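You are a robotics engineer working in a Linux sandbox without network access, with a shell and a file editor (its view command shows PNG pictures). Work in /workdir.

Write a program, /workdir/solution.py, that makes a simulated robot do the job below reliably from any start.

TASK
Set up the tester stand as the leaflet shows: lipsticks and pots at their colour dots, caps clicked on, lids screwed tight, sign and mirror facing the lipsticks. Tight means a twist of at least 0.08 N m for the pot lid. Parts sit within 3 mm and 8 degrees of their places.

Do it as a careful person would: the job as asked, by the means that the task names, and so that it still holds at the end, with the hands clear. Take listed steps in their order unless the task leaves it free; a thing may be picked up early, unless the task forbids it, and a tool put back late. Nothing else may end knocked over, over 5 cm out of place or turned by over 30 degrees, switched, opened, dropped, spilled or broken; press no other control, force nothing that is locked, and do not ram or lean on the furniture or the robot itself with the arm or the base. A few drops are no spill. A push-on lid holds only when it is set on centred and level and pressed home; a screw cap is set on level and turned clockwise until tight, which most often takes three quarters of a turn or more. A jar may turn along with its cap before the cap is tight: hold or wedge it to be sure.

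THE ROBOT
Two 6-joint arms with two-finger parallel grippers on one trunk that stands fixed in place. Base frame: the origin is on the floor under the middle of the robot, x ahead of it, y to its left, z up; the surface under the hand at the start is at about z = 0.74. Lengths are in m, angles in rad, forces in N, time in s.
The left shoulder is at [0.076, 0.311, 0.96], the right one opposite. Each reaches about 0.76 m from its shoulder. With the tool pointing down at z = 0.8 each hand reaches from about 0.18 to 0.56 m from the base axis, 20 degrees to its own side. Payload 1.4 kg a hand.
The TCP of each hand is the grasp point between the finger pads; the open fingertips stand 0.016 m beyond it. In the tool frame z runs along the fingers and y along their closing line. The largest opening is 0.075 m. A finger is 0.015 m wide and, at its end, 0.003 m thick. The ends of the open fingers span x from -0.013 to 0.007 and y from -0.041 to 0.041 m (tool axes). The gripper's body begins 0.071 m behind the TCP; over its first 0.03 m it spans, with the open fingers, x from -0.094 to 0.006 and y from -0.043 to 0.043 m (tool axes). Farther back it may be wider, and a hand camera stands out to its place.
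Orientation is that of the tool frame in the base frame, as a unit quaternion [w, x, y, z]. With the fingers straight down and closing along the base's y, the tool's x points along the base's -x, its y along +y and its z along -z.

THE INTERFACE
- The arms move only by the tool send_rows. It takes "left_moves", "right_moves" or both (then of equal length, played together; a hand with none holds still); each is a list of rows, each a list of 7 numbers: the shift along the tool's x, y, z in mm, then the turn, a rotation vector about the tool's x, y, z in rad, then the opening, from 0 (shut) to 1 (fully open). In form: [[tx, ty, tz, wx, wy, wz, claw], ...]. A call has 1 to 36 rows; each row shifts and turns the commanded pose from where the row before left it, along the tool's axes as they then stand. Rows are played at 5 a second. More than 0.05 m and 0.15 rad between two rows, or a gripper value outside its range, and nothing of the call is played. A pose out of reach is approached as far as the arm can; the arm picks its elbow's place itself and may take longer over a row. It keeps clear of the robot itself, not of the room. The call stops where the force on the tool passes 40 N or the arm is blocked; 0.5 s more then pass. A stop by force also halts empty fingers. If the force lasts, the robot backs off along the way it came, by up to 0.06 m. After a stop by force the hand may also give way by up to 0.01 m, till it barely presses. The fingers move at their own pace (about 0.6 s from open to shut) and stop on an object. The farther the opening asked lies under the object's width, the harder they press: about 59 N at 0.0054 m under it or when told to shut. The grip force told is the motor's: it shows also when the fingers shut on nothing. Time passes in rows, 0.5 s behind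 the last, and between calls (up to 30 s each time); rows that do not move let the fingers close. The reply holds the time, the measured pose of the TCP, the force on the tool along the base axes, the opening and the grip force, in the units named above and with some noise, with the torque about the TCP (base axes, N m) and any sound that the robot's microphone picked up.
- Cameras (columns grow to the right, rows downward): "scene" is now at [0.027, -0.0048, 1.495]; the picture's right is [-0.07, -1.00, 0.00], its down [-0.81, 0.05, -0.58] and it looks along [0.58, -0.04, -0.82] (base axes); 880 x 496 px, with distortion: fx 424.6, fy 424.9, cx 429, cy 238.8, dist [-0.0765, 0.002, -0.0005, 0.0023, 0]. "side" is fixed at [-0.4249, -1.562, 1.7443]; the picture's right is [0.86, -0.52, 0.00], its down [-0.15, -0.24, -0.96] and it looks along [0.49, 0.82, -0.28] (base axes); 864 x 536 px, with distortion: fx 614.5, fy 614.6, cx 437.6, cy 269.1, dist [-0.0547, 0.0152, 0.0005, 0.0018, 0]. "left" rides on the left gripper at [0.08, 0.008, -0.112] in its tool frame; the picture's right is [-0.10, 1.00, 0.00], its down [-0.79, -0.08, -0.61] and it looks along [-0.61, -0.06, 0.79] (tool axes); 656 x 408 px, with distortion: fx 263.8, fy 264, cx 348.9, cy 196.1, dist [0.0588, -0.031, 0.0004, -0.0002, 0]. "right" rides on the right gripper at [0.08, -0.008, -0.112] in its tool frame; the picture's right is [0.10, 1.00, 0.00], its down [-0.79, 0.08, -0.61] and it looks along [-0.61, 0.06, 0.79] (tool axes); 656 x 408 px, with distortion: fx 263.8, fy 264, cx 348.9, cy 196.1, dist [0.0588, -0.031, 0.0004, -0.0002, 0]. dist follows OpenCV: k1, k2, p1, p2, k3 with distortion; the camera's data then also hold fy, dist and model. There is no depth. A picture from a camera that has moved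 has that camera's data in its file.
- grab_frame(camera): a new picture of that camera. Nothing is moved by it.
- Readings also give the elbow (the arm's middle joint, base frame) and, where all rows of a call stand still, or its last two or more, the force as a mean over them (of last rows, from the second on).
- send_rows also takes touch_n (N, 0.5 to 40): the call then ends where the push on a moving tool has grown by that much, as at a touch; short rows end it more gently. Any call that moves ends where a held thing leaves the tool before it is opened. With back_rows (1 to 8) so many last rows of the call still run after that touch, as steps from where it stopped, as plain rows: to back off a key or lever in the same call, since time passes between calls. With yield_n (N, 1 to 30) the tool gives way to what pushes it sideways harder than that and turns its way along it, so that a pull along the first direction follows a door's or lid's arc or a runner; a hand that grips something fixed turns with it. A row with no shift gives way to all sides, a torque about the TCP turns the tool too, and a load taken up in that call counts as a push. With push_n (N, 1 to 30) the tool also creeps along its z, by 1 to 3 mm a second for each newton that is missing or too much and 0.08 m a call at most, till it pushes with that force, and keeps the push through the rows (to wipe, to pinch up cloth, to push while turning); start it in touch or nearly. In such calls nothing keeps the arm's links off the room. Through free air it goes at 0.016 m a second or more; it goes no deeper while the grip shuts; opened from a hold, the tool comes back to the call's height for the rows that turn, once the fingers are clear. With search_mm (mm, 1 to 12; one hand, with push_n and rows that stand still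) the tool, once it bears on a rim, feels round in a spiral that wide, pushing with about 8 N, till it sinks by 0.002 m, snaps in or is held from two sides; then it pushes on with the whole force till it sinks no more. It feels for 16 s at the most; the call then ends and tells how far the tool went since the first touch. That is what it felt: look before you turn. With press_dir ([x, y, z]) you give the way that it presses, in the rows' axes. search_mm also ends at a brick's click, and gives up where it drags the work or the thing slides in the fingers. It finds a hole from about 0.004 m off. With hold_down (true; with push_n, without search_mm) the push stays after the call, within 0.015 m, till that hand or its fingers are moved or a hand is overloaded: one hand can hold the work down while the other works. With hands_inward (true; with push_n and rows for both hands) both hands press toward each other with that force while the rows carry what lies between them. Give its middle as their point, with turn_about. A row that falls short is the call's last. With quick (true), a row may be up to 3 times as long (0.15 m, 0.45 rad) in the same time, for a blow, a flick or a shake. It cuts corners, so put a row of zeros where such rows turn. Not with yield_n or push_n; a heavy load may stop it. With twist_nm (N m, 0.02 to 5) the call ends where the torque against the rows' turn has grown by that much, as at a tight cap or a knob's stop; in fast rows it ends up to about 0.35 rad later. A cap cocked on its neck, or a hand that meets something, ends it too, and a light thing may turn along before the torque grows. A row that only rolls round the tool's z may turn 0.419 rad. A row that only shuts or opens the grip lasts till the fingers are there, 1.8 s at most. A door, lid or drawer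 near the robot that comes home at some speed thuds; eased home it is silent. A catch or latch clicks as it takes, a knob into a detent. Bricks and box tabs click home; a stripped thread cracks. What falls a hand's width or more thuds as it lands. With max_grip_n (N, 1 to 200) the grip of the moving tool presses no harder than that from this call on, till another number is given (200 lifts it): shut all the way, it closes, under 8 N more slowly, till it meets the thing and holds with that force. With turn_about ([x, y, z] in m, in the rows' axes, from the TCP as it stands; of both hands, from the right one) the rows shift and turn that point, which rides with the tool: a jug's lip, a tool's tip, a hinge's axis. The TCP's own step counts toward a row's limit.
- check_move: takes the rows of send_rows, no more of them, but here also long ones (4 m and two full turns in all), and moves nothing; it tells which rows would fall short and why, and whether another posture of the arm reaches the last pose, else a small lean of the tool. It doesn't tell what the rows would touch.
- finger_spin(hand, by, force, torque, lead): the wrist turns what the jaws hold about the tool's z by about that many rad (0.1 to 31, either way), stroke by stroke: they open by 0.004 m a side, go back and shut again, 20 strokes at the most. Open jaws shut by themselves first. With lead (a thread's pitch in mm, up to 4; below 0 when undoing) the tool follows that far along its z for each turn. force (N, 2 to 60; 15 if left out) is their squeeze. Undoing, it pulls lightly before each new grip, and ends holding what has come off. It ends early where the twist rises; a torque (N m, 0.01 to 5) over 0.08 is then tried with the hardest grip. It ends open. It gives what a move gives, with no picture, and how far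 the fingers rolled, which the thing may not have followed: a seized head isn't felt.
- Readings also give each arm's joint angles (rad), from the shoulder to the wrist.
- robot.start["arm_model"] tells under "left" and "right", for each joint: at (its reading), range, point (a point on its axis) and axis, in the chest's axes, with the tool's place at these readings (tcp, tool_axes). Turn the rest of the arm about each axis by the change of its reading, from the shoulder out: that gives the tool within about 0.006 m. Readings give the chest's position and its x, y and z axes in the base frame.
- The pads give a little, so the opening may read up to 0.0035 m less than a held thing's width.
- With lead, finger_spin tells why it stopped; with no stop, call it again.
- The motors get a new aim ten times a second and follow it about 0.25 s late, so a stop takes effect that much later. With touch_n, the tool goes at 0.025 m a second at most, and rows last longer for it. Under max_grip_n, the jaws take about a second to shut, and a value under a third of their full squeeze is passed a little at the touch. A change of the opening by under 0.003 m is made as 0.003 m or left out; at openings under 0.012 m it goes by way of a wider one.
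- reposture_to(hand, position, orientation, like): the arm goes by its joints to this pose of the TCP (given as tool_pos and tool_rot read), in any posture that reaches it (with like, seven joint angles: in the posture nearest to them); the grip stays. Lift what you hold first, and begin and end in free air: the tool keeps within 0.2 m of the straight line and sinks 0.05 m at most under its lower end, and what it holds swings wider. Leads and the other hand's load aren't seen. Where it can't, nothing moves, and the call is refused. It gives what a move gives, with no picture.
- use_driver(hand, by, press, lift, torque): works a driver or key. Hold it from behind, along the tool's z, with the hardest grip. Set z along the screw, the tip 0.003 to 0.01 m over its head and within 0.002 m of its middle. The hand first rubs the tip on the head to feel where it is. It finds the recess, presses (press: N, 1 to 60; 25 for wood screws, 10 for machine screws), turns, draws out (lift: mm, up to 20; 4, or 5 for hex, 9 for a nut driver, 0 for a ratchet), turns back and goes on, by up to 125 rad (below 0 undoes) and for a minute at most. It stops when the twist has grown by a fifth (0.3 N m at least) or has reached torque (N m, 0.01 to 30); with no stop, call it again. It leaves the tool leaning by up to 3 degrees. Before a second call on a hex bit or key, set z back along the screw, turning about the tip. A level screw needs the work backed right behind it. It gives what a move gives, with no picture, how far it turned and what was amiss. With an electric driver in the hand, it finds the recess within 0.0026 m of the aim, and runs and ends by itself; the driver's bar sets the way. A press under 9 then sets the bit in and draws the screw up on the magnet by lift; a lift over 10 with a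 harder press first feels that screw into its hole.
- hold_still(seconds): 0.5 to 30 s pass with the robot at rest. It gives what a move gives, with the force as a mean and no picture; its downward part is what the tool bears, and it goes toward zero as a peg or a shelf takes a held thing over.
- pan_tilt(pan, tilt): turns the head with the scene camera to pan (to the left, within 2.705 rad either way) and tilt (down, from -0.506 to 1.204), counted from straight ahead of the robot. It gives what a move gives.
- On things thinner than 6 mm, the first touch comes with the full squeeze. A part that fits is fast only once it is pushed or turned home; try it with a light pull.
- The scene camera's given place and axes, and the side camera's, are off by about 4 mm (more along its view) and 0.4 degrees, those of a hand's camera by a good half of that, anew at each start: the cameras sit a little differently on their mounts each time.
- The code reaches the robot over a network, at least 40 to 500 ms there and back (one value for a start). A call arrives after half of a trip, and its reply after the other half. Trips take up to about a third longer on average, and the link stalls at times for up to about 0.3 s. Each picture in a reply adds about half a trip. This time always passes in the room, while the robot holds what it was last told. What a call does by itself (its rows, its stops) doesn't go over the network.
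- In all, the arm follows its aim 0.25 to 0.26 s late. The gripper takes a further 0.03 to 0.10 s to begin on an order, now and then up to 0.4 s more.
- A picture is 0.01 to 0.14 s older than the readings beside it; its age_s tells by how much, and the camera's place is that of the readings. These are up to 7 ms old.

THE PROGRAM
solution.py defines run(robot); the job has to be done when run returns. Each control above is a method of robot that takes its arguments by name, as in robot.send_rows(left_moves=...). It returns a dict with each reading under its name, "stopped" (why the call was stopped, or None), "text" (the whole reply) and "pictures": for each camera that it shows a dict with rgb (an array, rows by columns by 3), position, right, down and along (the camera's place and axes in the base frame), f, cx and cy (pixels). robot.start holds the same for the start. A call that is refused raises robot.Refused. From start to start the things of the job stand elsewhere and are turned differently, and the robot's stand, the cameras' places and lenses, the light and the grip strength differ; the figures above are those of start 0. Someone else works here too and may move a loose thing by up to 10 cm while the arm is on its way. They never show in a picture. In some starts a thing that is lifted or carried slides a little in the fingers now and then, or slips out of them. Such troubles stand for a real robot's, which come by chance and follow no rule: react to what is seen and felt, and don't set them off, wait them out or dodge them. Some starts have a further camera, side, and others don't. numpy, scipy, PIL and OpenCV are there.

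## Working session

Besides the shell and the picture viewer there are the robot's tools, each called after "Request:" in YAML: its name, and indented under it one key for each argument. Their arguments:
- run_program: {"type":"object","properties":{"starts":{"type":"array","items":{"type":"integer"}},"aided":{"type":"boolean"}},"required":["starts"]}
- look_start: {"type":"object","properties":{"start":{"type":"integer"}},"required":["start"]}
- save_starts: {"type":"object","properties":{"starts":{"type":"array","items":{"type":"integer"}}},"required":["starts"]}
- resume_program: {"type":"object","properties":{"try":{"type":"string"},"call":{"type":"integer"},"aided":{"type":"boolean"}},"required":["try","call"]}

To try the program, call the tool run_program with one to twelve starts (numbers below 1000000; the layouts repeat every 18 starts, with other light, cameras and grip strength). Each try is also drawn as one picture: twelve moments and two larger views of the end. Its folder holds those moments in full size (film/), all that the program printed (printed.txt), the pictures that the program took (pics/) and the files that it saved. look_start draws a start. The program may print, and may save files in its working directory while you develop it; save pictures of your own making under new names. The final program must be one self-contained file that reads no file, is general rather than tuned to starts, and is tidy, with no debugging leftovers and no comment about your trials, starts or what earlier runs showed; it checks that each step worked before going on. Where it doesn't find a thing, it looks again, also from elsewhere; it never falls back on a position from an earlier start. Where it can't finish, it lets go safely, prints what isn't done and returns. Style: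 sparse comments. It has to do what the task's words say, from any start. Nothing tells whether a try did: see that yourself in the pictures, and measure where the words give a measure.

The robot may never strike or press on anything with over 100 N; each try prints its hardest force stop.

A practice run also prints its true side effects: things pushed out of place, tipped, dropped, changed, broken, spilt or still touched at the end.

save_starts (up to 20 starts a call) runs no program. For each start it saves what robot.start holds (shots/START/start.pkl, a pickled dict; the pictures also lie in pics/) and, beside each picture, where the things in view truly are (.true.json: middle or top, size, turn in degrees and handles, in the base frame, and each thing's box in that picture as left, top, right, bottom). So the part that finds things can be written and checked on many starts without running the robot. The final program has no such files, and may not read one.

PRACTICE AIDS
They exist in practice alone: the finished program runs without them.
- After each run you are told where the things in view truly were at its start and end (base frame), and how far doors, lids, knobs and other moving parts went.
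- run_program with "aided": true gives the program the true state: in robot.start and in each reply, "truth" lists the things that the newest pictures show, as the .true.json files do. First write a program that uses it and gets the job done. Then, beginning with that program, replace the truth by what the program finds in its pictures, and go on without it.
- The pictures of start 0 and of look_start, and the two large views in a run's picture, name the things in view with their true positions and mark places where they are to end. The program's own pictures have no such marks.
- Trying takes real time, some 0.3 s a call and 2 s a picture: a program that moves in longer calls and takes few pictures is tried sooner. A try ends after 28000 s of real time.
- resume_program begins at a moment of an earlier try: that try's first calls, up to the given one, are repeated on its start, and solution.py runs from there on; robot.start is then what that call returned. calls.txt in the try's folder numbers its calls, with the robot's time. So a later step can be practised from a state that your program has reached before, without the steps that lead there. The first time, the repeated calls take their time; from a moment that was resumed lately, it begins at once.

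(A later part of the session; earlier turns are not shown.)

```bash
cd /workdir && cat src/e_search.py src/f_space.py src/g_kinds.py
```

```text
# ---------------------------------------------------------------- finding things

RESTING, LEANING, PERCHED = range(3)


def lattice(reach, step, dimensions=2):
    line = np.arange(-round(reach / step), round(reach / step) + 1) * step
    return np.array([p + (0,) * (3 - dimensions) for p in itertools.product(line, repeat=dimensions)])


def posed(shape, centre, R):
    return frame(centre - R @ shape.middle, R)


def find_fixture(view, shape, around, reach, lean=0.0, turns=(0,)):
    """Pose of a large thing that stands on the table, about square to the robot."""
    centre, yaw = np.r_[around[:2], 0], -np.pi / 2
    for step, turns in ((0.008, turns), (0.004, (-0.02, 0, 0.02)), (0.002, (-0.01, 0, 0.01)), (0.001, (0,))):
        options = []
        for turn in turns:
            R = rot((yaw + turn) * EZ) @ rot(-lean * EX)
            centres = lattice(reach, step) + (*centre[:2], TABLE + shape.height(R))
            scores = shape.score([view], R, centres, step / 2)
            options.append((scores.max(), centres[scores.argmax()], yaw + turn, R))
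        score, centre, yaw, R = max(options, key=lambda option: option[0])
        reach = 2 * step
    return posed(shape, centre, R), score


def find_mats(view):
    floor = Floor(6 * MM)
    image = likeness(PAINT["mat"], sample(view.rgb, floor.pixels(view, TABLE)))
    guesses = [next(floor.best(image, framed(0.125, 0.11, 0.02), 0.15, [0], floor.xy[..., 1] * side < -0.08))
               for side in (-1, 1)]
    return [find_fixture(view, MAT, guess[1:3], 0.016, turns=(-0.08, -0.04, 0, 0.04, 0.08))[0] for guess in guesses]


def level(mats, points):
    """Height of the table or the mat under the points."""
    on = [(np.abs(apply(inv(mat), points)[..., :2]) < MAT.size[:2] / 2 + 2 * MM).all(-1) for mat in mats]
    return TABLE + MAT.size[2] * np.any(on, 0)


def clue_map(views, floor, paint, height):
    """Where, at this height over the table, the views agree on the paint."""
    total, count = 0.3 * np.log(0.08), 0.3
    for view in views:
        uv = floor.pixels(view, TABLE + height)
        rgb, free = sample(view.rgb, uv), np.float32(sample(view.free, uv))
        image = likeness(PAINT[paint], rgb)
        if paint == "clear":
            share = cv2.GaussianBlur(free, (0, 0), 4) + 0.001
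            around = [cv2.GaussianBlur(channel * free, (0, 0), 4) / share for channel in tone(rgb)]
            image = np.maximum(sheen(tone(rgb), around), 0)
        weight = cv2.GaussianBlur(free, (0, 0), 1.3) / (1 + (norm(floor.xy - view.T[:2, 3]) / (view.T[2, 3] - TABLE)) ** 4)
        total, count = total + weight * np.log(cv2.GaussianBlur(image * free, (0, 0), 1.3) + 0.08), count + weight
    return np.exp(total / count) - 0.08


def likely_spots(views, clue, obstacles, count, perched):
    """The likeliest places of a thing of one paint, at one of some heights, with a second paint close by."""
    (paint, heights, partner), floor = clue, Floor(4 * MM, x=(0.16, 0.8))
    heights = np.arange(0.01, 0.075, 0.012) if perched else heights
    score = np.array([clue_map(views, floor, paint, height) for height in heights])
    if partner:
        close = np.max([clue_map(views, floor, partner, height) for height in (0.02, *heights[2:])], 0)
        score *= cv2.dilate(close, np.ones((11, 11))) + 0.02
    points = np.dstack([floor.xy, np.full(score.shape[1:], TABLE + 0.018)])
    for obstacle in obstacles:
        score *= distances(points, obstacle) > 0.003
    for _ in range(count):
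        k, i, j = np.unravel_index(score.argmax(), score.shape)
        yield np.r_[floor.xy[i, j], TABLE + heights[k]]
        score[:, norm(floor.xy - floor.xy[i, j]) < 0.022] = 0


def best_views(views, point, count):
    around = point + lattice(0.02, 0.02)
    merit = [view.sees(around).mean() ** 2 * view.f[0] / (norm(point - view.T[:3, 3]) + 0.15)
             * ((point - view.T[:3, 3]) @ view.T[:3, 2] > 0.05) for view in views]
    return [views[i] for i in np.argsort(merit)[::-1][:count] if merit[i] > 0]


def attitude(bearing, tilt, spin=0.0):
    return rot(bearing * EZ) @ rot(tilt * EY) @ rot(spin * EZ)


def levelled(shape, R):
    """The attitude nearest to R in which the shape stands or lies flat."""
    ways = [R[:, 2], unit(EZ - R[2, 2] * R[:, 2])] if shape.round else R.T
    way = max((sign * way for way in ways for sign in (1, -1)), key=lambda way: way[2])
    return rot(unit(np.cross(way, EZ)) * np.arccos(min(way[2], 1))) @ R


def climb(shape, views, mats, centre, R, step, freedom):
    """Improves the place and the attitude of a thing; its score pays a toll for its freedom."""
    def best(R, reach):
        centres = centre + lattice(reach, step, 2 + (freedom == PERCHED))
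        centres[:, 2] = np.maximum(centres[:, 2] * (freedom == PERCHED), level(mats, centre) + shape.height(R))
        scores = shape.score(views, R, centres, step / 2)
        return scores.max(), centres[scores.argmax()], R

    score, centre, R = best(R, 2 * step)
    turns = (not shape.round or abs(R[2, 2]) < 0.9999, freedom > RESTING, freedom == PERCHED, freedom == PERCHED and not shape.round)
    for k, sign in itertools.product(np.flatnonzero(turns), (-1, 1)):
        across = unit(np.cross(EZ, R[:, 2]) + 1e-6 * EY)
        axis = (EZ, across, np.cross(across, R[:, 2]), R[:, 2])[k]
        for _ in range(4):
            option = best(rot(sign * axis * step * 50) @ R, step)
            if option[0] < score + 0.002:
                break
            score, centre, R = option
    return score - 0.04 * freedom - 0.06 * (freedom == PERCHED and R[2, 2] < -0.5 and not shape.round), centre, R, freedom


def search(shape, views, mats, centre, tilts, perched=False):
    """The score and the pose of the shape near the centre: on the table with one of the tilts, or perched in any way."""
    views, options = best_views(views, centre, 5), []
    if not views:
        return 0.0, None
    for tilt in range(0, 181, 30) if perched else tilts:
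        spins = [0] if shape.round else range(0, 90, 15) if tilt % 180 == 0 else (0, 30, 60) if perched else [0]
        for bearing, spin in itertools.product(range(0, 360, 30) if tilt % 180 else [0], spins):
            R = attitude(*np.radians((bearing, tilt, spin)))
            centres = centre + (lattice(0.015, 0.005, 3) if perched else lattice(0.02, 0.004 if tilt % 180 else 0.003))
            centres[:, 2] = np.maximum(centres[:, 2] * perched, level(mats, centres) + shape.height(R))
            scores = shape.score(views[:3], R, centres, 0.002)
            options.append((scores.max(), centres[scores.argmax()], R, PERCHED if perched else LEANING if tilt % 90 else RESTING))
    ranked = sorted(options[1:], key=lambda option: -option[0])
    options = [climb(shape, views, mats, centre, R, 0.002, freedom) for _, centre, R, freedom in options[:1] + ranked[:3 + 3 * perched]]
    _, centre, R, freedom = max(options, key=lambda option: option[0])
    score, centre, R, _ = climb(shape, views, mats, centre, R, 0.001, freedom)
    detail = min(max(view.f[0] / norm(centre - view.T[:3, 3]) for view in views) / 850, 1)
    return score * detail ** (1 if isinstance(shape, Clear) else 0.5), posed(shape, centre, R)


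def find_plate(shape, views, around, reach):
    centre, yaw = apply(around, shape.middle), heading(around[:3, 0])
    views = best_views(views, centre, 4)
    for step, turn in ((0.003, 0.06), (0.001, 0.02)):
        centres = centre + lattice(reach, step)
        scores = np.array([shape.score(views, rot((yaw + k * turn) * EZ), centres, step / 3) for k in (-1, 0, 1)])
        k, i = np.unravel_index(scores.argmax(), scores.shape)
        centre, yaw, reach = centres[i], yaw + (k - 1) * turn, step
    return scores.max(), posed(shape, centre, rot(yaw * EZ))


def find_held_plate(shape, view, prior, pinch):
    """A held plate is seen edge on: its lower near corner ends a dark strip, and its upper one begins a bluer strip."""
    end, light = np.sign(apply(inv(prior), view.T[:3, 3])[0]) * shape.size[0] / 2, np.log(smoothed(view) + 10)
    corners = np.array([(end, 0, 0), (end, 0, shape.size[2]), (end / 2, 0, shape.size[2])]) - pinch[:3, 3]
    shifts, steps, options = np.arange(-16, 16, 0.4)[:, None] * MM * EX, np.array([1.5, 3, 6])[:, None, None], []
    for roll, turn in itertools.product(np.arange(-0.04, 0.041, 0.01), np.arange(-0.3, 0.3, 0.008)):
        T = prior @ pinch @ twist((0, 0, 0, roll, turn, 0))
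        low, high, top = view.project(apply(T, corners[:, None] + shifts))
        down, along = unit(low - high) * steps, unit(top - high) * steps
        tip = (sample(light, low + down) - sample(light, low - down))[..., 1].mean(0)
        edge = (sample(light, high + along) - sample(light, high + down))[..., 2].mean(0)
        strip = ((high - low) * unit(top - high)).sum(1) > 15
        scores = strip * (tip + 0.7 * np.minimum(edge, 0.9)) - 4 * norm(shifts) - 0.3 * abs(turn) - abs(roll)
        options.append((scores.max(), T @ frame(shifts[scores.argmax()]) @ inv(pinch)))
    print("held plate", round(max(option[0] for option in options), 2))
    return max(options, key=lambda option: option[0])[1]


def fit_shape(shape, view, prior, axes, shift, turn, slope=(0, 0)):
    """The pose near the prior that the view shows, and its score. Shift and turn tell how freely the shape may
    move along and about the axes; as it moves, it rises by the slope."""
    shifts = np.array(list(itertools.product(*(np.arange(-8, 8.1) * MM if s > 0.0015 else [0] for s in shift)))) @ axes.T
    shifts[:, 2] += shifts[:, :2] @ slope
    freest, centre, options = np.argmax(turn), apply(prior, shape.middle), []
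    for angle in np.arange(-3, 4) * 0.05 if turn[freest] > 0.02 else [0]:
        R = rot(axes[:, freest] * angle) @ prior[:3, :3]
        scores = shape.score([view], R, centre + shifts) - 5 * norm(shifts) - 0.3 * abs(angle)
        options.append((scores.max(), posed(shape, centre + shifts[scores.argmax()], R)))
    T = max(options, key=lambda option: option[0])[1]
    if isinstance(shape, Clear):
        return T, shape.score([view], T[:3, :3], apply(T, shape.middle[None]))[0]
    edges, paints = shape.outline(apply(inv(T), view.T[:3, 3]))
    edges = np.c_[edges, paints][view.sees(apply(T, edges[:, :3])) & (paints >= 0)]
    if len(edges) < 10:
        return prior, 0.0
    edges[:, :3] -= shape.middle
    ways = np.kron(np.eye(2), prior[:3, :3].T @ axes)
    stiffness = ways @ firmness(np.r_[shift, turn]) @ ways.T + np.diag([0] * 5 + [1e8 * shape.round])
    middle = frame(shape.middle)
    T = fit_edges([(view, edges)], T @ middle, prior @ middle, stiffness, (2.5, 2, 1.5, 1.5))[0] @ inv(middle)
    return T, shape.score([view], T[:3, :3], apply(T, shape.middle[None]), 0.0005)[0]
# ---------------------------------------------------------------- free space

def solid(T, size, cylinder=False):
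    """An obstacle that stands on the origin of T."""
    return inv(T @ frame(size[2] / 2 * EZ)), np.array(size) / 2, cylinder


def block(low, high, T=np.eye(4)):
    low, high = np.array(low), np.array(high)
    return solid(T @ frame(np.r_[(low + high)[:2] / 2, low[2]]), high - low)


def distances(points, obstacle):
    back, half, cylinder = obstacle
    p = np.abs(apply(back, points))
    if cylinder:
        p = np.stack([np.hypot(p[..., 0], p[..., 1]), 0 * p[..., 0], p[..., 2]], -1)
    return norm(np.maximum(p - half, 0)) + np.minimum((p - half).max(-1), 0)


def close_to(points, obstacles, reach):
    low, high = points.min(0), points.max(0)
    middle, radius = (low + high) / 2, norm(high - low) / 2 + reach
    return [(back, half, cylinder) for back, half, cylinder in obstacles
            if (np.abs(back[:3, :3] @ middle + back[:3, 3]) < half + radius).all()]


def clearance(points, obstacles, enough=0.03):
    return min([enough] + [distances(points, obstacle).min() for obstacle in close_to(points, obstacles, enough)])


@functools.lru_cache(32)
def hand_points(opening):
    """Points on the surface of the fingers, the gripper's body and the camera, in the tool frame."""
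    points = []
    for z in np.array([16, 10, 3, -4, -12, -20, -28, -37, -47, -56]) * MM:
        back, thick = (np.interp(-z, -FINGER[:, 0], FINGER[:, i]) for i in (1, 2))
        for x in np.linspace(back, FINGER_FRONT, int((FINGER_FRONT - back) / 0.011) + 2):
            points += [(x, side * (opening / 2 + y), z) for side in (-1, 1) for y in (0, thick)]
    points += itertools.product(np.linspace(-0.094, 0.006, 8), np.linspace(-0.046, 0.046, 8), (-0.06,))
    points += itertools.product(np.linspace(-0.096, 0.008, 6), (-0.05, 0, 0.05), (-0.075, -0.095))
    points += itertools.product((-0.096, -0.07, -0.015), (-0.025, 0, 0.025), (-0.115, -0.15))
    points += itertools.product((0.07, 0.087, 0.104), (-0.02, 0, 0.02), (-0.104, -0.136))
    points += [(x, 0, -0.118) for x in (0.01, 0.03, 0.05)]
    return np.array(points)


# the wrist's motors, which do not roll with the tool
WRIST_POINTS = np.array(list(itertools.product((-0.135, -0.1, -0.044, -0.015), (-0.028, 0.028), (-0.138, -0.195))))
ROBOT_PLATE = block((-0.2, -0.44, 0.83), (0.17, 0.44, 0.9))


def screened(points, eye, obstacles):
    """For each point, whether an obstacle stands between it and the eye."""
    rays = points[:, None] + (eye - points)[:, None] * np.linspace(0.02, 0.95, 28)[:, None]
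    return np.any([np.zeros(len(points))] + [(distances(rays, obstacle) < 0).any(1) for obstacle in close_to(rays.reshape(-1, 3), obstacles, 0)], 0)


# ---------------------------------------------------------------- the parts and their places

class Kind:
    """A sort of part. Holds are pairs of height and width in mm; only the first serves to seat it."""

    def __init__(self, name, shape, hand, holds, squeeze, lean, clue=None, tilts=None, count=1):
        self.name, self.shape, self.hand, self.holds, self.squeeze = name, shape, hand, holds, squeeze
        self.lean, self.clue, self.tilts, self.count = lean, clue, tilts, count


POTS = [Kind(shade + " pot", pot(shade), "right", [(23, 35.6), (12, 35.6), (34, 29)], 30, 30, (shade, [0.025], None), (0, 90, 180))
        for shade in ("green", "yellow", "blue")]
LIDS = Kind("lid", LID, "right", [(10, 34.6), (4, 34.6), (0.5, 34.6)], 20, 0, ("gold", [0.016], None), (0, 90), 3)
SWAB_CUP = Kind("swab cup", CUP, "right", [(36, 32.8), (26, 32.8), (44, 32.8), (13, 32.8)], 30, 30, ("copper", [0.027], None),
                (0, 50, 90))
LIPSTICKS = [Kind(shade + " lipstick", lipstick(shade), "left", [(23, 18.6), (15, 18.6), (39, 14.6)], 20, 30,
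                  ("gold", [0.013, 0.042], shade), (0, 30, 60, 90))
             for shade in ("red", "orange", "pink", "purple", "brown")]
CAPS = Kind("cap", CAP, "left", [(28, 20), (20, 20), (35, 20)], 14, 20, ("clear", [0.017, 0.049], None), (0, 90, 180), 5)
THE_MIRROR = Kind("mirror", MIRROR, "right", [], 8, 30)
THE_SIGN = Kind("sign", SIGN, "left", [], 8, 30)
KINDS = [THE_MIRROR, THE_SIGN, *POTS, SWAB_CUP, LIDS, *(LIPSTICKS[i] for i in (0, 2, 3, 1, 4)), CAPS]
LEAST_SCORE = 0.3
# what is fixed on the mats, in their own frames: the plates' holders and the lipsticks' hoops
HOLDERS = {THE_SIGN: (0, (0, 0.089, 0.006)), THE_MIRROR: (1, (0.044, 0.089, 0.006))}
HOOPS = np.array([(25, -36, 6), (-25, -36, 6), (75, -96, 6), (0, -96, 6), (-75, -96, 6)]) * MM


def kinds_for(arm):
    return [kind for kind in KINDS if kind.hand == arm.name]


class Seat:
    """A place in the stand's frame, with the height at which a part's foot first meets it."""

    def __init__(self, kind, x, y, floor, rim, beneath=None):
        self.kind, self.beneath = kind, beneath
        self.T, self.depth = frame(np.array([x, y, floor]) * MM), (rim - floor) * MM

    def reach(self, grasp):
        """How deep the part goes in before the fingers have to let go."""
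        return self.depth if self.beneath else min(self.depth, grasp.height - 9 * MM)


HOLE_FLOOR, SLOT_FLOOR = 10, 20
POT_SEATS = [Seat(kind, x, POCKET_Y, DECK, POCKET_TOP) for kind, x in zip(POTS, POCKETS)]
LIPSTICK_SEATS = [Seat(kind, x, HOLE_Y, HOLE_FLOOR, STEP_TOP) for kind, x in zip(LIPSTICKS, HOLES)]
STEPS = [POT_SEATS,
         [Seat(LIDS, x, POCKET_Y, DECK + 28.6, DECK + 35.6, seat) for x, seat in zip(POCKETS, POT_SEATS)],
         [Seat(SWAB_CUP, RING, POCKET_Y, DECK, POCKET_TOP)],
         LIPSTICK_SEATS,
         [Seat(CAPS, x, HOLE_Y, HOLE_FLOOR + 30, HOLE_FLOOR + 68, seat) for x, seat in zip(HOLES, LIPSTICK_SEATS)],
         [Seat(THE_MIRROR, 86, SLOT_Y, SLOT_FLOOR, RAIL_TOP)],
         [Seat(THE_SIGN, -48, SLOT_Y, SLOT_FLOOR, RAIL_TOP)]]
SPARE_SLOT = Seat(THE_MIRROR, -20, SLOT_Y, SLOT_FLOOR, RAIL_TOP)


class Part:
    def __init__(self, kind, T, seat=None):
        self.kind, self.shape, self.T, self.seat = kind, kind.shape, T, seat

    def middle(self):
        return apply(self.T, self.shape.middle)

    def core(self):
        return apply(self.T, np.outer((0.1, 0.3, 0.5, 0.7, 0.9), self.shape.size * EZ))

    def flipped(self):
        return self.T @ frame(self.shape.size * EZ, rot(np.pi * EX))

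    def settle(self, seats, stand):
        """Takes the part as seated if it sits straight in one of the seats."""
        for seat in seats if self.kind is not CAPS else ():
            off = inv(stand @ seat.T) @ self.T
            if norm((apply(off, self.shape.middle) - self.shape.middle) * (1, 1, 0.45 if seat.beneath else 1)) < 0.004 and off[2, 2] > 0.985:
                self.T, self.seat = stand @ seat.T, seat

    def solid(self):
        return solid(self.T, np.maximum(self.shape.size, (0, 0.01, 0)), self.shape.round)

    def hide(self, view):
        view.hide(apply(self.T, self.shape.hull), 1)


class Table:
    """What is known of the things on the table."""

    def __init__(self, stand):
        self.stand, self.parts, self.failures, self.handy, self.margin = stand, [], [], {}, 2 * MM

    def see_fixtures(self, view):
        self.mats = find_mats(view)
        bins = [find_fixture(view, BIN, apply(mat, np.array([x, -0.035, 0])), 0.008)[0]
                for mat, x in zip(self.mats, (-0.241, 0.241))]
        self.leaflet = find_fixture(view, LEAFLET, (self.mats[0] + self.mats[1])[:2, 3] / 2 + (0.24, 0), 0.07,
                                    np.radians(30), (-0.08, -0.04, 0, 0.04, 0.08))[0]
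        self.fixed = [ROBOT_PLATE, block((-0.21, 0, 0), (0.21, 0.1, 0.3), self.leaflet)]
        self.fixed += [solid(T, BIN.size + (0.004, 0.004, 0.004)) for T in bins]
        self.fixed += [solid(self.mats[0] @ frame(at), (0.029, 0.029, 0.008), True) for at in HOOPS]
        self.fixed += [solid(self.holder(kind), (0.8 * kind.shape.size[0], 0.02, 0.012)) for kind in HOLDERS]

    def place_stand(self, T):
        T = flattened(T)
        for part in self.parts:
            if part.seat:
                part.T = T @ inv(self.stand) @ part.T
        self.stand = T

    def obstacles(self, *without):
        boxes = [block(low, high, self.stand) for low, high in STAND_OUTLINE]
        return self.fixed + boxes + [part.solid() for part in self.parts if part not in without]

    def loose(self, kind):
        return [part for part in self.parts if part.kind is kind and part.seat in (None, SPARE_SLOT)]

    def sitter(self, seat):
        return next((part for part in self.parts if part.seat is seat), None)

    def missing(self, kind):
        return kind.count - sum(part.kind is kind for part in self.parts)

    def holder(self, kind):
        mat, at = HOLDERS[kind]
        return self.mats[mat] @ frame(at)

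    def failed_at(self, T, turn=0.4):
        """How often a try has failed with the tool near this pose."""
        return sum(norm((T - F)[:3, 3]) < 0.035 and norm(rotvec(T[:3, :3].T @ F[:3, :3])) <= turn for F in self.failures)

    def on_stand(self, part):
        return (np.abs(apply(inv(self.stand), part.middle())[:2]) < STAND.size[:2] / 2).all()

    def blocked(self, seat, part):
        """Whether a loose part other than this one lies where the seat's part belongs."""
        room = Part(seat.kind, self.stand @ seat.T).solid()
        return any(distances(other.core(), room).min() < other.shape.size[1] / 2 + 0.003
                   for other in self.parts if not other.seat and other is not part)

    def candidates(self, views, kind, perched):
        """Scores and poses of what may be parts of this kind; those where a try has failed count for less."""
        if kind is CAPS:
            views = [self.without_glare(view, perched) for view in views]
        obstacles = self.fixed if perched else self.obstacles()
        found = [search(kind.shape, views, self.mats, spot, kind.tilts, perched)
                 for spot in likely_spots(views, kind.clue, obstacles, 3 * self.missing(kind) + 1, perched)]
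        if perched: print("perched", kind.name, [(round(score, 2), T is not None and apply(T, kind.shape.middle).round(3)) for score, T in found])
        return [(score * 0.8 ** self.failed_at(T, np.pi), T) for score, T in found if score > LEAST_SCORE
                and (perched or clearance(Part(kind, T).core()[1:], obstacles) > 0.002)]

    def identify(self, views, kinds, seats=()):
        """Finds the loose parts of these kinds anew, the clear cases first. A part for one of the seats may have
        fallen into it, or be perched on something."""
        def note(part):
            self.parts.append(part)
            for view in views if part.kind is not THE_SIGN else ():
                part.hide(view)

        keep_views(views)
        views, before, self.parts = [view.copy() for view in views], self.parts, []
        for part in before:
            if part.seat or part.kind not in kinds:
                note(part)
        for strict, kind in itertools.product((True, False), kinds):
            astray = [seat for seat in seats if seat.kind is kind and not strict]
            for seat in astray:
                if kind is not CAPS and self.missing(kind) and self.seated(seat, views):
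                    note(Part(kind, self.stand @ seat.T, seat))
            if self.missing(kind) <= 0 or strict and kind is CAPS:
                continue
            if kind in HOLDERS:
                places = [self.holder(kind)] + [part.T for part in before if part.kind is kind]
                found = [pair for T in places if (pair := find_plate(kind.shape, views, T, 0.012))[0] > LEAST_SCORE]
            else:
                found = [pair for pair in self.candidates(views, kind, False) if pair[0] > 0.45 * strict]
                if astray and (kind is not CAPS or all(score < LEAST_SCORE for score, _ in found)):
                    found += self.candidates(views, kind, True)
            for score, T in sorted(found, key=lambda pair: -pair[0]):
                part = Part(kind, T)
                part.settle([seat for seat in astray if not self.sitter(seat)], self.stand)
                if self.missing(kind) and (part.seat or clearance(part.core()[1:], [other.solid() for other in self.parts]) > 0.002):
                    print("found", kind.name, round(score, 2), part.middle(), T[:3, 2].round(2), bool(part.seat))
                    note(part)

    def without_glare(self, view, keep_stand):
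        """The view without what a clear cap could be mistaken for."""
        view = view.copy()
        for at in HOOPS:
            view.hide(apply(self.mats[0], round_edge(at / MM + 7 * EZ, 14, 1, 12)[:, :3]), 1)
        if not keep_stand:
            view.hide(apply(self.stand, STAND.hull), 1)
        view.hide(apply(self.leaflet, LEAFLET.hull), 1)
        for part in self.parts:
            part.hide(view)
        return view

    def seated(self, seat, views):
        """Whether the right part shows in the seat, and no better askew; a plate has to show in the first view."""
        part = Part(seat.kind, self.stand @ seat.T)
        if seat.kind in HOLDERS:
            score = find_plate(part.shape.sunk(seat.depth), views[:1], part.T, 0.006)[0]
            print("seated", seat.kind.name, round(score, 2))
            return score > 0.33
        centre, R = part.middle(), part.T[:3, :3]
        views = best_views([self.unhidden(view, part) for view in views], centre, 3)
        if not views:
            return False
        score = part.shape.score(views, R, centre[None], 0.0005)[0]
        for step in (0.002, 0.001):
            askew, centre, R, _ = climb(part.shape, views, self.mats, centre, R, step, PERCHED)
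        print("seated", seat.kind.name, round(score, 2), round(askew + 0.08, 2), ((centre - part.middle()) * 1e3).round(), R[:2, 2].round(2))
        return score > max(0.34, askew)

    def around(self, part):
        """The obstacles other than the part and what it sits on or bears."""
        return self.obstacles(*(other for other in self.parts if norm((other.middle() - part.middle())[:2]) < 0.008))

    def in_sight(self, part, eye):
        points = apply(part.T, part.shape.middle + np.outer((-0.3, 0, 0.3, 0.45), part.shape.size * EZ))
        return 1 - screened(points, eye, self.around(part)).mean()

    def unhidden(self, view, part):
        """The view without what stands before the part."""
        view, eye, reach = view.copy(), view.T[:3, 3], norm(part.shape.size) / 2 + 0.02
        across = unit(np.cross(part.middle() - eye, view.T[:3, 1]))
        points = part.middle() + lattice(reach, reach / 16)[:, :2] @ (across, unit(np.cross(part.middle() - eye, across)))
        radius = int(view.f[0] * reach / 16 / norm(part.middle() - eye)) + 1
        for u, v in view.project(points)[screened(points, eye, self.around(part))].astype(int).tolist():
            cv2.circle(view.free, (u, v), radius, 0, -1)
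        return view

    def freedom(self, part):
        R, middle = part.T[:3, :3], part.middle()
        if middle[2] - part.shape.height(R) > level(self.mats, middle) + 0.004:
            return PERCHED
        return LEANING if norm(rotvec(levelled(part.shape, R) @ R.T)) > 0.12 else RESTING

    def spot(self, part, views):
        """Finds the part anew near where it was. A single view may only confirm its pose."""
        views, shape = [self.unhidden(view, part) for view in views], part.shape
        if part.kind in HOLDERS:
            score, T = find_plate(shape, views, part.T, 0.012)
            print("spot plate", round(score, 2), (T - part.T)[:3, 3])
        else:
            centre, freedom = part.middle(), self.freedom(part)
            R = part.T[:3, :3] if freedom else levelled(shape, part.T[:3, :3])
            for step in (0.003, 0.002, 0.001):
                score, centre, R, _ = climb(shape, views, self.mats, centre, R, step, freedom)
            T, other = posed(shape, centre, R), search(shape, views, self.mats, centre, part.kind.tilts)
            if len(views) == 1 and (freedom == PERCHED or other[0] > score + 0.04 or norm(centre - part.middle()) > 0.006):
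                return False
            if len(views) > 1 and (freedom == PERCHED or max(score, other[0]) < 0.4):
                other = max(other, search(shape, views, self.mats, centre, (), True), key=lambda found: found[0])
            print("spot", len(views), part.kind.name, round(score, 2), round(other[0], 2), (centre - part.middle()) * 1e3, freedom)
            score, T = other if other[0] > score + 0.04 else (score, T)
        if score < LEAST_SCORE * (1.1 if len(views) == 1 else 0.7):
            return False
        # which face of a lid is the open one does not show
        part.T = Part(LIDS, T).flipped() if part.kind is LIDS and T[:3, 2] @ part.T[:3, 2] < 0 else T
        return True

    def sharpen(self, part, view):
        """Fits the part's edges where enough of it shows; tells whether it seems to be there still."""
        view = self.unhidden(view, part)
        shown = part.shape.match(view, part.T[:3, :3], part.middle()[None], 0)[1][0]
        lean = 0.05 if self.freedom(part) else 0.008
        ray = unit(part.middle() - view.T[:3, 3])
        slope = np.clip(0.25 * ray[:2] / max(-ray[2], 0.1), -1.5, 1.5)
        T, score = fit_shape(part.shape, view, part.T, np.eye(3), (0.004, 0.004, 0.001), (lean, lean, 0.1), slope)
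        print("sharpen", round(score, 2), round(shown, 2), (apply(T, part.shape.middle) - part.middle()) * 1e3)
        if shown > 0.35 and score > 0.7 * LEAST_SCORE:
            sunk = level(self.mats, part.middle()) - apply(T, part.shape.hull)[:, 2].min()
            part.T = shifted(T, max(sunk - 1 * MM, 0) * EZ)
        return shown < 0.35 or score > 0.45 * LEAST_SCORE
```

```bash
cd /workdir && cat src/h_cell.py src/i_plan.py src/j_stand.py
```

```text
# ---------------------------------------------------------------- moving and looking

SAFE = TABLE + 0.135
LOOSE = (0.05, 0.05, 0.05, 0.2, 0.2, 0.2)
# azimuth from the arm's own direction, tilt, roll (degrees), distance, place along the stand
SIGHTS = ((0, 10, 0, 0.16, 0), (0, 10, 55, 0.13, 0.05), (25, 25, -40, 0.13, -0.05), (-25, 25, -70, 0.13, 0.04),
          (0, 35, 20, 0.17, -0.03))
# place ahead of the mat's middle and outward from it, azimuth
SURVEY = ((-0.24, 0, 0), (-0.1, 0.04, 25), (-0.08, -0.08, -20), (0.02, -0.07, 20), (0.03, 0.06, -25))
ALONG_STAND = ((-0.1, -20), (-0.04, 20), (0.04, -20), (0.1, 20))
# further places, ahead of the robot and toward the arm's side
OUTSKIRTS = ((0.26, 0.45), (0.22, 0.17), (0.2, -0.05), (0.36, -0.22), (0.48, -0.02), (0.6, 0.02), (0.72, 0.15), (0.72, 0.35))


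class Cell:
    """The robot, moving over the table and looking at it."""

    def __init__(self, robot):
        self.robot = robot
        self.arms = {name: Arm(robot, name) for name in ("left", "right")}
        self.active, self.table, self.attempt, self.head = None, None, None, np.eye(4)
        self.stands, self.sightings = [], {arm: [] for arm in self.arms.values()}
        self.rolls = {arm: itertools.cycle((0, 0.8, -0.8)) for arm in self.arms.values()}

    def outline(self, arm):
        points = hand_points(arm.opening)
        return np.vstack([points, apply(arm.hold, arm.held.shape.hull)]) if arm.held else points

    def raised(self, arm, T, height):
        """Joints for T lifted until hand and load are this high."""
        for _ in range(2):
            q = arm.nearest(shifted(T, max(0, height - apply(T, self.outline(arm))[:, 2].min()) * EZ))
            T = arm.model(q, 0)
        return q

    def route(self, arm, T):
        """Joint targets for the lowest way to T that passes well over everything."""
        goal = arm.nearest(T)
        obstacles, points = self.table.obstacles(arm.held) if self.table else [], self.outline(arm)
        options = []
        for height in TABLE + np.array([0.06, 0.085, 0.11, 0.135, 0.17] if self.table else [0.17]):
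            up, over = self.raised(arm, arm.pose(), height), self.raised(arm, T, height)
            count = int(np.abs(over - up).max() / 0.25) + 1
            across = [self.raised(arm, arm.model(up + (over - up) * i / count, 0), height) for i in range(1, count)]
            way = [up, *across, over]
            gap = min(clearance(apply(arm.model(a + (b - a) * t, 0), points), obstacles, 0.018)
                      for a, b in zip(way, way[1:]) for t in (0, 0.25, 0.5, 0.75, 1))
            options.append((gap, way))
            if gap >= 0.018:
                break
        path = [arm.q]
        for q in max(options, key=lambda option: option[0])[1] + [goal]:
            if np.abs(q - path[-1]).max() > 0.012:
                path.append(q)
        return path[1:-1] + [goal]

    def travel(self, arm, T):
        if self.active not in (None, arm):
            self.park(self.active)
        self.active = arm
        if arm.calls > 8:
            arm.anchor()
        stopped = arm.drive(self.route(arm, T), FAST)
        if stopped:
            raise Setback("the arm was stopped on its way: " + stopped)

    def park(self, arm):
        self.active = arm
        self.travel(arm, frame((0.24, -0.52 * arm.side, 0.97), pointing(-0.8 * arm.side, 0.1)))
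        self.active = None

    def overview(self):
        if self.active:
            self.park(self.active)
        view = View(self.robot.grab_frame(camera="scene")["pictures"]["scene"])
        view.T = self.head @ view.T
        return view

    def locate_stand(self):
        for pan, tilt in ((-0.08, 1.0), (0.1, 1.1), (-0.25, 0.9)):
            if pan != -0.08 or not self.table:
                self.robot.pan_tilt(pan=pan, tilt=tilt)
            view = self.overview()
            T = find_stand(view)
            if T is None:
                continue
            if not self.table:
                self.head = flattened(T) @ inv(T)
                view.T = self.head @ view.T
                self.table = Table(flattened(T))
            self.table.place_stand(T)
            self.table.see_fixtures(view)
            return view
        raise Setback("the stand is not to be seen")

    def facing(self, arm, target, azimuth=0.0, tilt=0.0, roll=0.0, distance=0.13):
        """A reachable pose from which the hand camera sees the target clear of the fingers."""
        radial = heading(target - arm.base)
        for more in np.radians(np.arange(0, 50, 5)):
            R = pointing(radial + azimuth, tilt + more, roll)
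            T = frame(target - R[:, 2] * distance, R)
            T = shifted(T, max(0, SAFE - apply(T, self.outline(arm))[:, 2].min()) * EZ)
            q = arm.joints(T)
            if q is not None and min(arm.room(q), clearance(apply(T, self.outline(arm)), self.table.obstacles())) > 0.015:
                return T
        return None

    def look_round(self, arm, part, views):
        """Adds two clear views of the part from sides that differ from those of the views at hand."""
        poses = [self.facing(arm, part.middle(), azimuth, tilt, roll, 0.1)
                 for azimuth, tilt, roll in itertools.product((-0.5, 0, 0.5), (0, 0.5), (-1.5, -0.7, 0, 0.7, 1.5))]
        eyes = [(T, (T @ arm.mount)[:3, 3]) for T in poses if T is not None]

        def merit(eye):
            ray = unit(eye - part.middle())
            novelty = min(norm(ray - unit(view.T[:3, 3] - part.middle())) for view in views)
            return 2 * self.table.in_sight(part, eye) + min(novelty, 0.7) + 0.5 * ray[2]

        for _ in range(2 * bool(eyes)):
            self.travel(arm, max(eyes, key=lambda pair: merit(pair[1]))[0])
            views = views + [arm.look()]
        return views

    def sight_fingers(self, arm):
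        self.travel(arm, frame((0.3, -0.25 * arm.side, 0.93), pointing(0, -0.15)))
        view = arm.look()
        seen, H, share = fit_fingers(view)
        if share > 0.6:
            self.sightings[arm].append(sighting(None, view, seen, H, (2e-4, 2e-4, 2e-4, 5e-3, 5e-3, 5e-3)))

    def sight_stand(self, arm, sights):
        """Looks at the stand from several sides and calibrates the arm on it."""
        stand, sightings, seen_count = self.table.stand, self.sightings[arm], 0
        self.stands.append(stand)
        for azimuth, tilt, roll, distance, along in sights:
            T = self.facing(arm, apply(stand, np.array([along, 0, 0.03])), *np.radians((azimuth, tilt, roll)), distance)
            if T is None:
                continue
            self.travel(arm, T)
            view = arm.look()
            for slide in (24, 55) if len(sightings) > 2 else (55,):
                seen, H, share = fit_stand(view, stand, LOOSE, slide)
                if share > 0.6:
                    sightings.append(sighting(len(self.stands) - 1, view, seen, H, (3e-4,) * 3 + (1e-3,) * 3))
                    misfit = calibrate(arm, sightings, self.stands)
                    print(arm.name, round(share, 2), (untwist(inv(stand) @ seen) * 1e3).round(1), misfit.round(0))
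                    seen_count += misfit[-1] < 15
                    break
        return seen_count

    def scan(self, arm, sights):
        """Views of these places, with the hand rolled differently from one scan to the next."""
        roll, views = next(self.rolls[arm]), []
        arm.opening = OPEN
        for k, (x, y, azimuth) in enumerate(sights):
            T = self.facing(arm, np.array([x, y, TABLE + 0.01]), np.radians(azimuth) * arm.side, roll=roll * (-1) ** k, distance=0.15)
            if T is not None:
                self.travel(arm, T)
                views.append(arm.look())
        return views

    def survey(self, arm, sights=()):
        """Views of the arm's side of the table, and of further places."""
        x, y = self.table.mats[arm.side > 0][:2, 3]
        return self.scan(arm, [(x + ahead, y - outward * arm.side, azimuth) for ahead, outward, azimuth in SURVEY] + list(sights))

    def aligned(self, views):
        """The views, moved so that they agree on the stand."""
        seen = {}
        for view in views:
            with contextlib.suppress(Setback):
                seen[view] = self.see_stand(view)
        for view, stand in seen.items():
            view.T = self.table.stand @ inv(stand) @ view.T
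        return views

    def see_stand(self, view):
        """The stand's pose in this view's own terms."""
        view = view.copy()
        for part in self.table.parts:
            if (part.T[:3, 3] - view.T[:3, 3]) @ view.T[:3, 2] > 0.02:
                part.hide(view)
        for slide in (0, 12):
            T, _, share = fit_stand(view, self.table.stand, (0.004, 0.004, 0.002, 0.005, 0.005, 0.02), slide)
            if share > 0.55:
                print("stand", round(share, 2), (untwist(inv(self.table.stand) @ T) * 1e3).round(1))
                self.table.place_stand(T)
                return T
        raise Setback("the stand is not where it was")
# ---------------------------------------------------------------- choosing grasps

SPINS = np.radians(np.arange(0, 360, 10))


class Grasp:
    """The tool's pose on a part when it closes (G), and once the pads have turned the part square to them."""

    def __init__(self, height, width, R, cost=0.0, skew=np.zeros(3), depth=6, aside=np.zeros(3)):
        lower = max(depth * -R[2, 2] + 6 * abs(R[2, 0]) - 6, 0)
        self.pad = (height + lower) * MM * EZ + aside
        self.square = frame(self.pad - R[:, 2] * (16 - depth) * MM, R)
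        self.G = frame(self.pad, rot(skew)) @ frame(-self.pad) @ self.square
        self.height, self.width, self.cost, self.skew = height * MM, width * MM, cost, norm(skew)
        self.opening = round(self.width + 0.014 + 0.02 * self.skew, 3)
        self.key = (height, width, *R[2].round(2))


def side_grasps(kind, holds, leans):
    for (height, width), lean in itertools.product(holds, np.radians(leans)):
        for spin in SPINS[::9] if 35 < width < 36 else SPINS:
            yield height, width, rot(spin * EZ) @ pointing(0, lean), 0.1 * kind.holds.index((height, width))


def edge_grasps(ways):
    """The same grasps with the front edge of the pads, for a part that stands against a wall."""
    for height, width, axes, cost in ways:
        yield height, width, axes, cost + 0.3, np.zeros(3), 6, -3.5 * MM * axes[:, 0]


def cramped_grasps(kind, R):
    """Grasps on a lying part that are shallow or askew, and those from end to end."""
    leans = [*range(-140, -39, 10), *range(40, 141, 10)]
    ends = [(kind.shape.size[2] / MM / 2, kind.shape.size[2] / MM, rot(spin * EZ) @ rot(np.pi / 2 * EY) @ rot(roll * EZ), 0.3)
            for spin in SPINS for roll in (np.pi / 2, -np.pi / 2)] if kind is CAPS else []
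    for height, width, axes, cost in [*side_grasps(kind, kind.holds, leans), *ends]:
        if R[2] @ axes[:, 2] < -0.54 and abs(R[2] @ axes[:, 1]) < 0.4:
            for skew, depth in itertools.product((0, -0.2, 0.2) + (-0.45, 0.45) * bool(width < 40), (6, 3.5)):
                yield height, width, axes, cost + 1.5 * abs(skew) + 0.1 * (6 - depth), R[2] * skew, depth
                if width > 40 and depth < 6:
                    yield height, width, axes, cost + 1.5 * abs(skew) + 0.8, R[2] * skew, depth, R[2] * 0.005


def plate_grasps(kind):
    """A plate is pinched near enough to one end for the camera to see it; at a slant if an upright hand falls short."""
    for lean, spin, slant in itertools.product(np.radians(range(-10, 11, 5)), (0, np.pi), np.radians(range(-32, 33, 2))):
        aside = -np.cos(spin) * max(kind.shape.size[0] / 2 - 0.055, 0)
        yield 87, 4, rot(spin * EZ) @ pointing(0, lean), 4 * abs(slant) + 2 * abs(lean), slant * EX, 6, aside * EX


def way_out(T):
    return unit(EZ - T[:3, 2])


def awkwardness(arm, T):
    """What a pose costs for its lean, its roll and its nearness to the joints' ends; None if out of reach."""
    q = arm.joints(T) if T[2, 2] < -0.54 else None
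    if q is None or arm.joints(shifted(T, 0.018 * EZ)) is None:
        return None
    margin = min((q - Q_LOW).min(), (Q_HIGH - q).min())
    return (np.arccos(min(-T[2, 2], 1)) + 0.15 * abs(q[5]) + 0.1 * abs(q[4] - np.pi / 2) + 4 * max(0.08 - margin, 0)
            + max(1.05 - q[2], 0) + 3 * max(0.8 - q[2], 0))


class Planner:
    """Finds a grasp that works where a part lies and where it is to go."""

    def __init__(self, table, arm, part):
        self.table, self.arm, self.part, self.kind = table, arm, part, part.kind
        self.obstacles = table.obstacles(part)

    def tightness(self, T, opening, obstacles):
        """What a pose and the way to it cost for want of room; None if the hand does not fit."""
        points = apply(T, hand_points(opening))
        over = points[:, 2] - level(self.table.mats, points)
        if over.min() < 1.5 * MM or over[hand_points(opening)[:, 2] < -0.02].min() < 6 * MM:
            return None
        gap = 0.009
        for back in (0, 0.012, 0.028, 0.05):
            gap = min(gap, clearance(points + way_out(T) * back, obstacles, 0.009))
            if gap < self.table.margin:
                return None
        q, over = self.arm.joints(T), self.arm.joints(shifted(T, 0.07 * EZ))
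        room = min(self.arm.room(q), self.arm.room(q if over is None else over))
        if room < 0.015 or clearance(apply(self.arm.model(np.r_[q[:5], 0], 0), WRIST_POINTS), obstacles) < 0.012:
            return None
        return 14000 * (0.009 - gap) ** 2 + 25 * (0.05 - room) + 1.2 * self.table.failed_at(T)

    def landing(self, grasp, goals, obstacles):
        """The cost and the pose of the best of the goals for a part held in this way."""
        options = [(awkwardness(self.arm, goal @ grasp.square), goal) for goal in goals]
        best = None
        for cost, goal in sorted((pair for pair in options if pair[0] is not None), key=lambda pair: pair[0])[:14]:
            if best and best[0] < cost + 0.05:
                break
            tight = self.tightness(goal @ grasp.square, round(grasp.width + 0.009, 3), obstacles)
            if tight is not None and (not best or cost + tight < best[0]):
                best = cost + tight, goal
        return best

    def transfer(self, T, ways, goals, obstacles):
        """The cheapest of cost, grasp and goal for the part at T; goals gives the poses to try for a grasp."""
        grasps = [Grasp(*way) for way in ways if T[2, :3] @ way[2][:, 2] < -0.54]
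        options = [(awkwardness(self.arm, T @ grasp.G), grasp) for grasp in grasps]
        options = sorted(((cost + grasp.cost, grasp) for cost, grasp in options if cost is not None), key=lambda pair: pair[0])
        best, landings = None, {}
        for cost, grasp in options:
            key = grasp.key, self.kind in HOLDERS and grasp.square[1, 1] > 0
            if best and best[0] < cost + min(landing[0] for landing in landings.values() if landing) + 0.05:
                break
            if landings.get(key, True) is None:
                continue
            tight = self.tightness(T @ grasp.G, grasp.opening, self.obstacles)
            if tight is None or tight > 0.3:
                narrow = self.tightness(T @ grasp.G, round(grasp.opening - 0.006, 3), self.obstacles)
                if narrow is not None and (tight is None or narrow + 0.2 < tight):
                    tight, grasp.opening = narrow + 0.2, round(grasp.opening - 0.006, 3)
            if tight is None:
                continue
            if T is self.part.T:
                tight += 0.6 * (1 - self.table.in_sight(self.part, (T @ grasp.G @ self.arm.mount)[:3, 3]))
                tight -= 600 * clearance(apply(T @ grasp.G, hand_points(grasp.width)), self.obstacles, 0.001) - 0.6
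            if key not in landings:
                landings[key] = self.landing(grasp, goals(grasp), obstacles)
            if landings[key] and (not best or cost + tight + landings[key][0] < best[0]):
                best = cost + tight + landings[key][0], grasp
        landing = best and self.landing(best[1], goals(best[1]), obstacles)
        return landing and (*best, landing[1])

    def to_seat(self, seat):
        kind = self.kind
        spins = [0] if kind in HOLDERS else SPINS[::2] if kind.shape.round else SPINS[::9]
        ways = plate_grasps(kind) if kind in HOLDERS else side_grasps(kind, kind.holds[:1], range(-kind.lean, kind.lean + 1, 5))
        beneath = seat.beneath and self.table.sitter(seat.beneath)

        def goals(grasp):
            return [self.table.stand @ seat.T @ upright(0, 0, seat.depth - seat.reach(grasp), spin) for spin in spins]

        return self.transfer(self.part.T, ways, goals, self.table.obstacles(self.part, beneath))

    def free_spots(self):
        spots = [np.array([x, -self.arm.side * y, TABLE]) for x in (0.35, 0.31, 0.39, 0.27) for y in (0.3, 0.25, 0.35, 0.2, 0.41)]
        obstacles = self.obstacles + [solid(mat, MAT.size) for mat in self.table.mats]
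        return sorted(spots, key=lambda p: -round(clearance(p[None] + 0.005 * EZ, obstacles, 0.075), 2))[:3]

    def to_upright(self, T):
        goals = [upright(*p, spin) for p in self.free_spots() for spin in SPINS[::2]]
        ways = list(side_grasps(self.kind, self.kind.holds, range(-20 if T[2, 2] > 0.9 else -50, 56, 5)))
        ways += list(edge_grasps(ways)) if self.table.margin < 0 and T is self.part.T else []
        return self.transfer(T, ways, lambda grasp: goals, self.obstacles)

    def lying_poses(self):
        """Poses in which the part may be laid down near the robot, and whether it can be stood up from there."""
        shape, known = self.kind.shape, self.table.handy
        for spot, turn in itertools.product(self.free_spots(), (120, -120, 180, 100, -100, 145, -145, 60, -60, 25, -25)):
            R = attitude(heading(spot - self.arm.base) + np.radians(turn), np.pi / 2)
            T, key = posed(shape, spot + shape.height(R) * EZ, R), (*shape.size, *spot, turn)
            if key not in known:
                known[key] = abs(turn) > 90 and bool(self.to_upright(T))
            yield T, known[key]

    def to_lying(self):
        plain = list(side_grasps(self.kind, self.kind.holds, [*range(-140, -49, 10), *range(50, 141, 10)]))
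        for wanted, ways in itertools.product((True, False), (plain, list(cramped_grasps(self.kind, self.part.T[:3, :3])))):
            poses = [T for T, handy in self.lying_poses() if handy == wanted]
            found = self.transfer(self.part.T, ways, lambda grasp: [T @ upright(0, 0, 0, -heading(grasp.square[:3, 2])) for T in poses],
                                  self.obstacles)
            if found:
                return found[0] + 1.5 * (not wanted), *found[1:]
        return None

    def plan(self, seat):
        """The next move of the part toward its seat: cost, grasp, goal, and whether that is the seat."""
        blocked = self.table.blocked(seat, self.part)
        if blocked and not self.table.on_stand(self.part):
            return None
        found = None if blocked else self.to_seat(seat)
        if found:
            return *found, True
        if self.kind not in HOLDERS:
            found = self.to_upright(self.part.T)
            if self.part.T[2, 2] < 0.9 and (not found or found[0] > 2.6):
                lying = self.to_lying()
                found = lying if not found or lying and lying[0] < found[0] and self.part.T[0, 3] > 0.42 else found
        return found and (found[0] + 1, *found[1:], False)
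# ---------------------------------------------------------------- bringing the stand near

STAND_RIM = box_edge(-140, 140, -75, 75, 16, 1, 24, 12)[:, :3]


def work_place(table):
    """Where both arms reach every seat from above: near the robot, with the lipsticks in front."""
    obstacles = [solid(mat, MAT.size + 0.02 * EZ) for mat in table.mats] + [part.solid() for part in table.parts]
    places = [upright(x, y, TABLE, -np.pi / 2) for x in (0.333, 0.32) for y in np.arange(-0.07, 0.015, 0.01)]
    return min(places, key=lambda T: norm(T[:2, 3] - (0.333, -0.04)) - 4 * clearance(apply(T, STAND_RIM), obstacles, 0.018))


def stand_grips():
    """Cost, tool pose in the stand's frame, opening and width of the grips across the pockets' walls."""
    for tilt in np.radians((0, 10, 20, 30)):
        ways = [(0, -2, 0, azimuth, 0.046, 0.0264) for azimuth in (np.pi / 2, -np.pi / 2)]
        ways += [(0.3, x, 0, azimuth, 0.062, 0.0462) for azimuth in (0, np.pi) for x in POCKETS[1:]]
        for cost, x, y, azimuth, opening, width in ways:
            R = pointing(azimuth, tilt)
            yield cost + tilt, frame(np.array([x, POCKET_Y + y, DECK + 4]) * MM - R[:, 2] * 0.015, R), opening, width


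def stand_paths(start, goal):
    """Cost and poses of ways to the goal, or to a part of the turn toward it."""
    yaw, shift = heading(start[:3, 0]), (goal - start)[:2, 3]
    turn = wrap(heading(goal[:3, 0]) - yaw)
    for turn in {turn, turn - np.sign(turn) * 2 * np.pi if abs(turn) > 2.6 else turn}:
        for share, late, aside, back in itertools.product((1, 0.75, 0.5), (0.2, 0.5, 0.75), (0, 0.6), (0, 0.04)):
            yield 2 * (1 - share) * abs(turn) + back, [
                upright(*start[:2, 3] + shift * np.clip([t / (0.4 + late / 2), (t - aside) / (1 - aside)], 0, 1)
                        - (back * np.sin(np.pi * t ** 2), 0), TABLE, yaw + share * turn * np.clip((t - late) / (1 - late), 0, 1))
                for t in np.linspace(0, 1, 11)]


def plan_shift(table, arm, goal):
    obstacles = table.fixed + [part.solid() for part in table.parts]
    mats = [solid(shifted(mat, 0.012 * EZ), MAT.size) for mat in table.mats]
    paths = [(cost + sum(20 * (0.02 - clearance(apply(T, STAND_RIM), obstacles, 0.02))
                         + 5 * (0.005 - clearance(apply(T, STAND_RIM), mats, 0.005)) for T in path[1:]), path)
             for cost, path in stand_paths(table.stand, goal)]
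    best = None
    for cost, path in sorted(paths, key=lambda pair: pair[0]):
        for awkward, grip, opening, width in stand_grips():
            if best and best[0] <= cost + awkward:
                continue
            if all(arm.joints(shifted(T @ grip, z * EZ)) is not None for T in path for z in (0, 0.03)):
                gap = min(clearance(apply(T @ grip, hand_points(opening)), obstacles, 0.02) for T in path[::2])
                if gap > 0.006 and (not best or cost + awkward + 50 * (0.02 - gap) < best[0]):
                    best = cost + awkward + 50 * (0.02 - gap), arm, path, grip, opening, width
    return best
```

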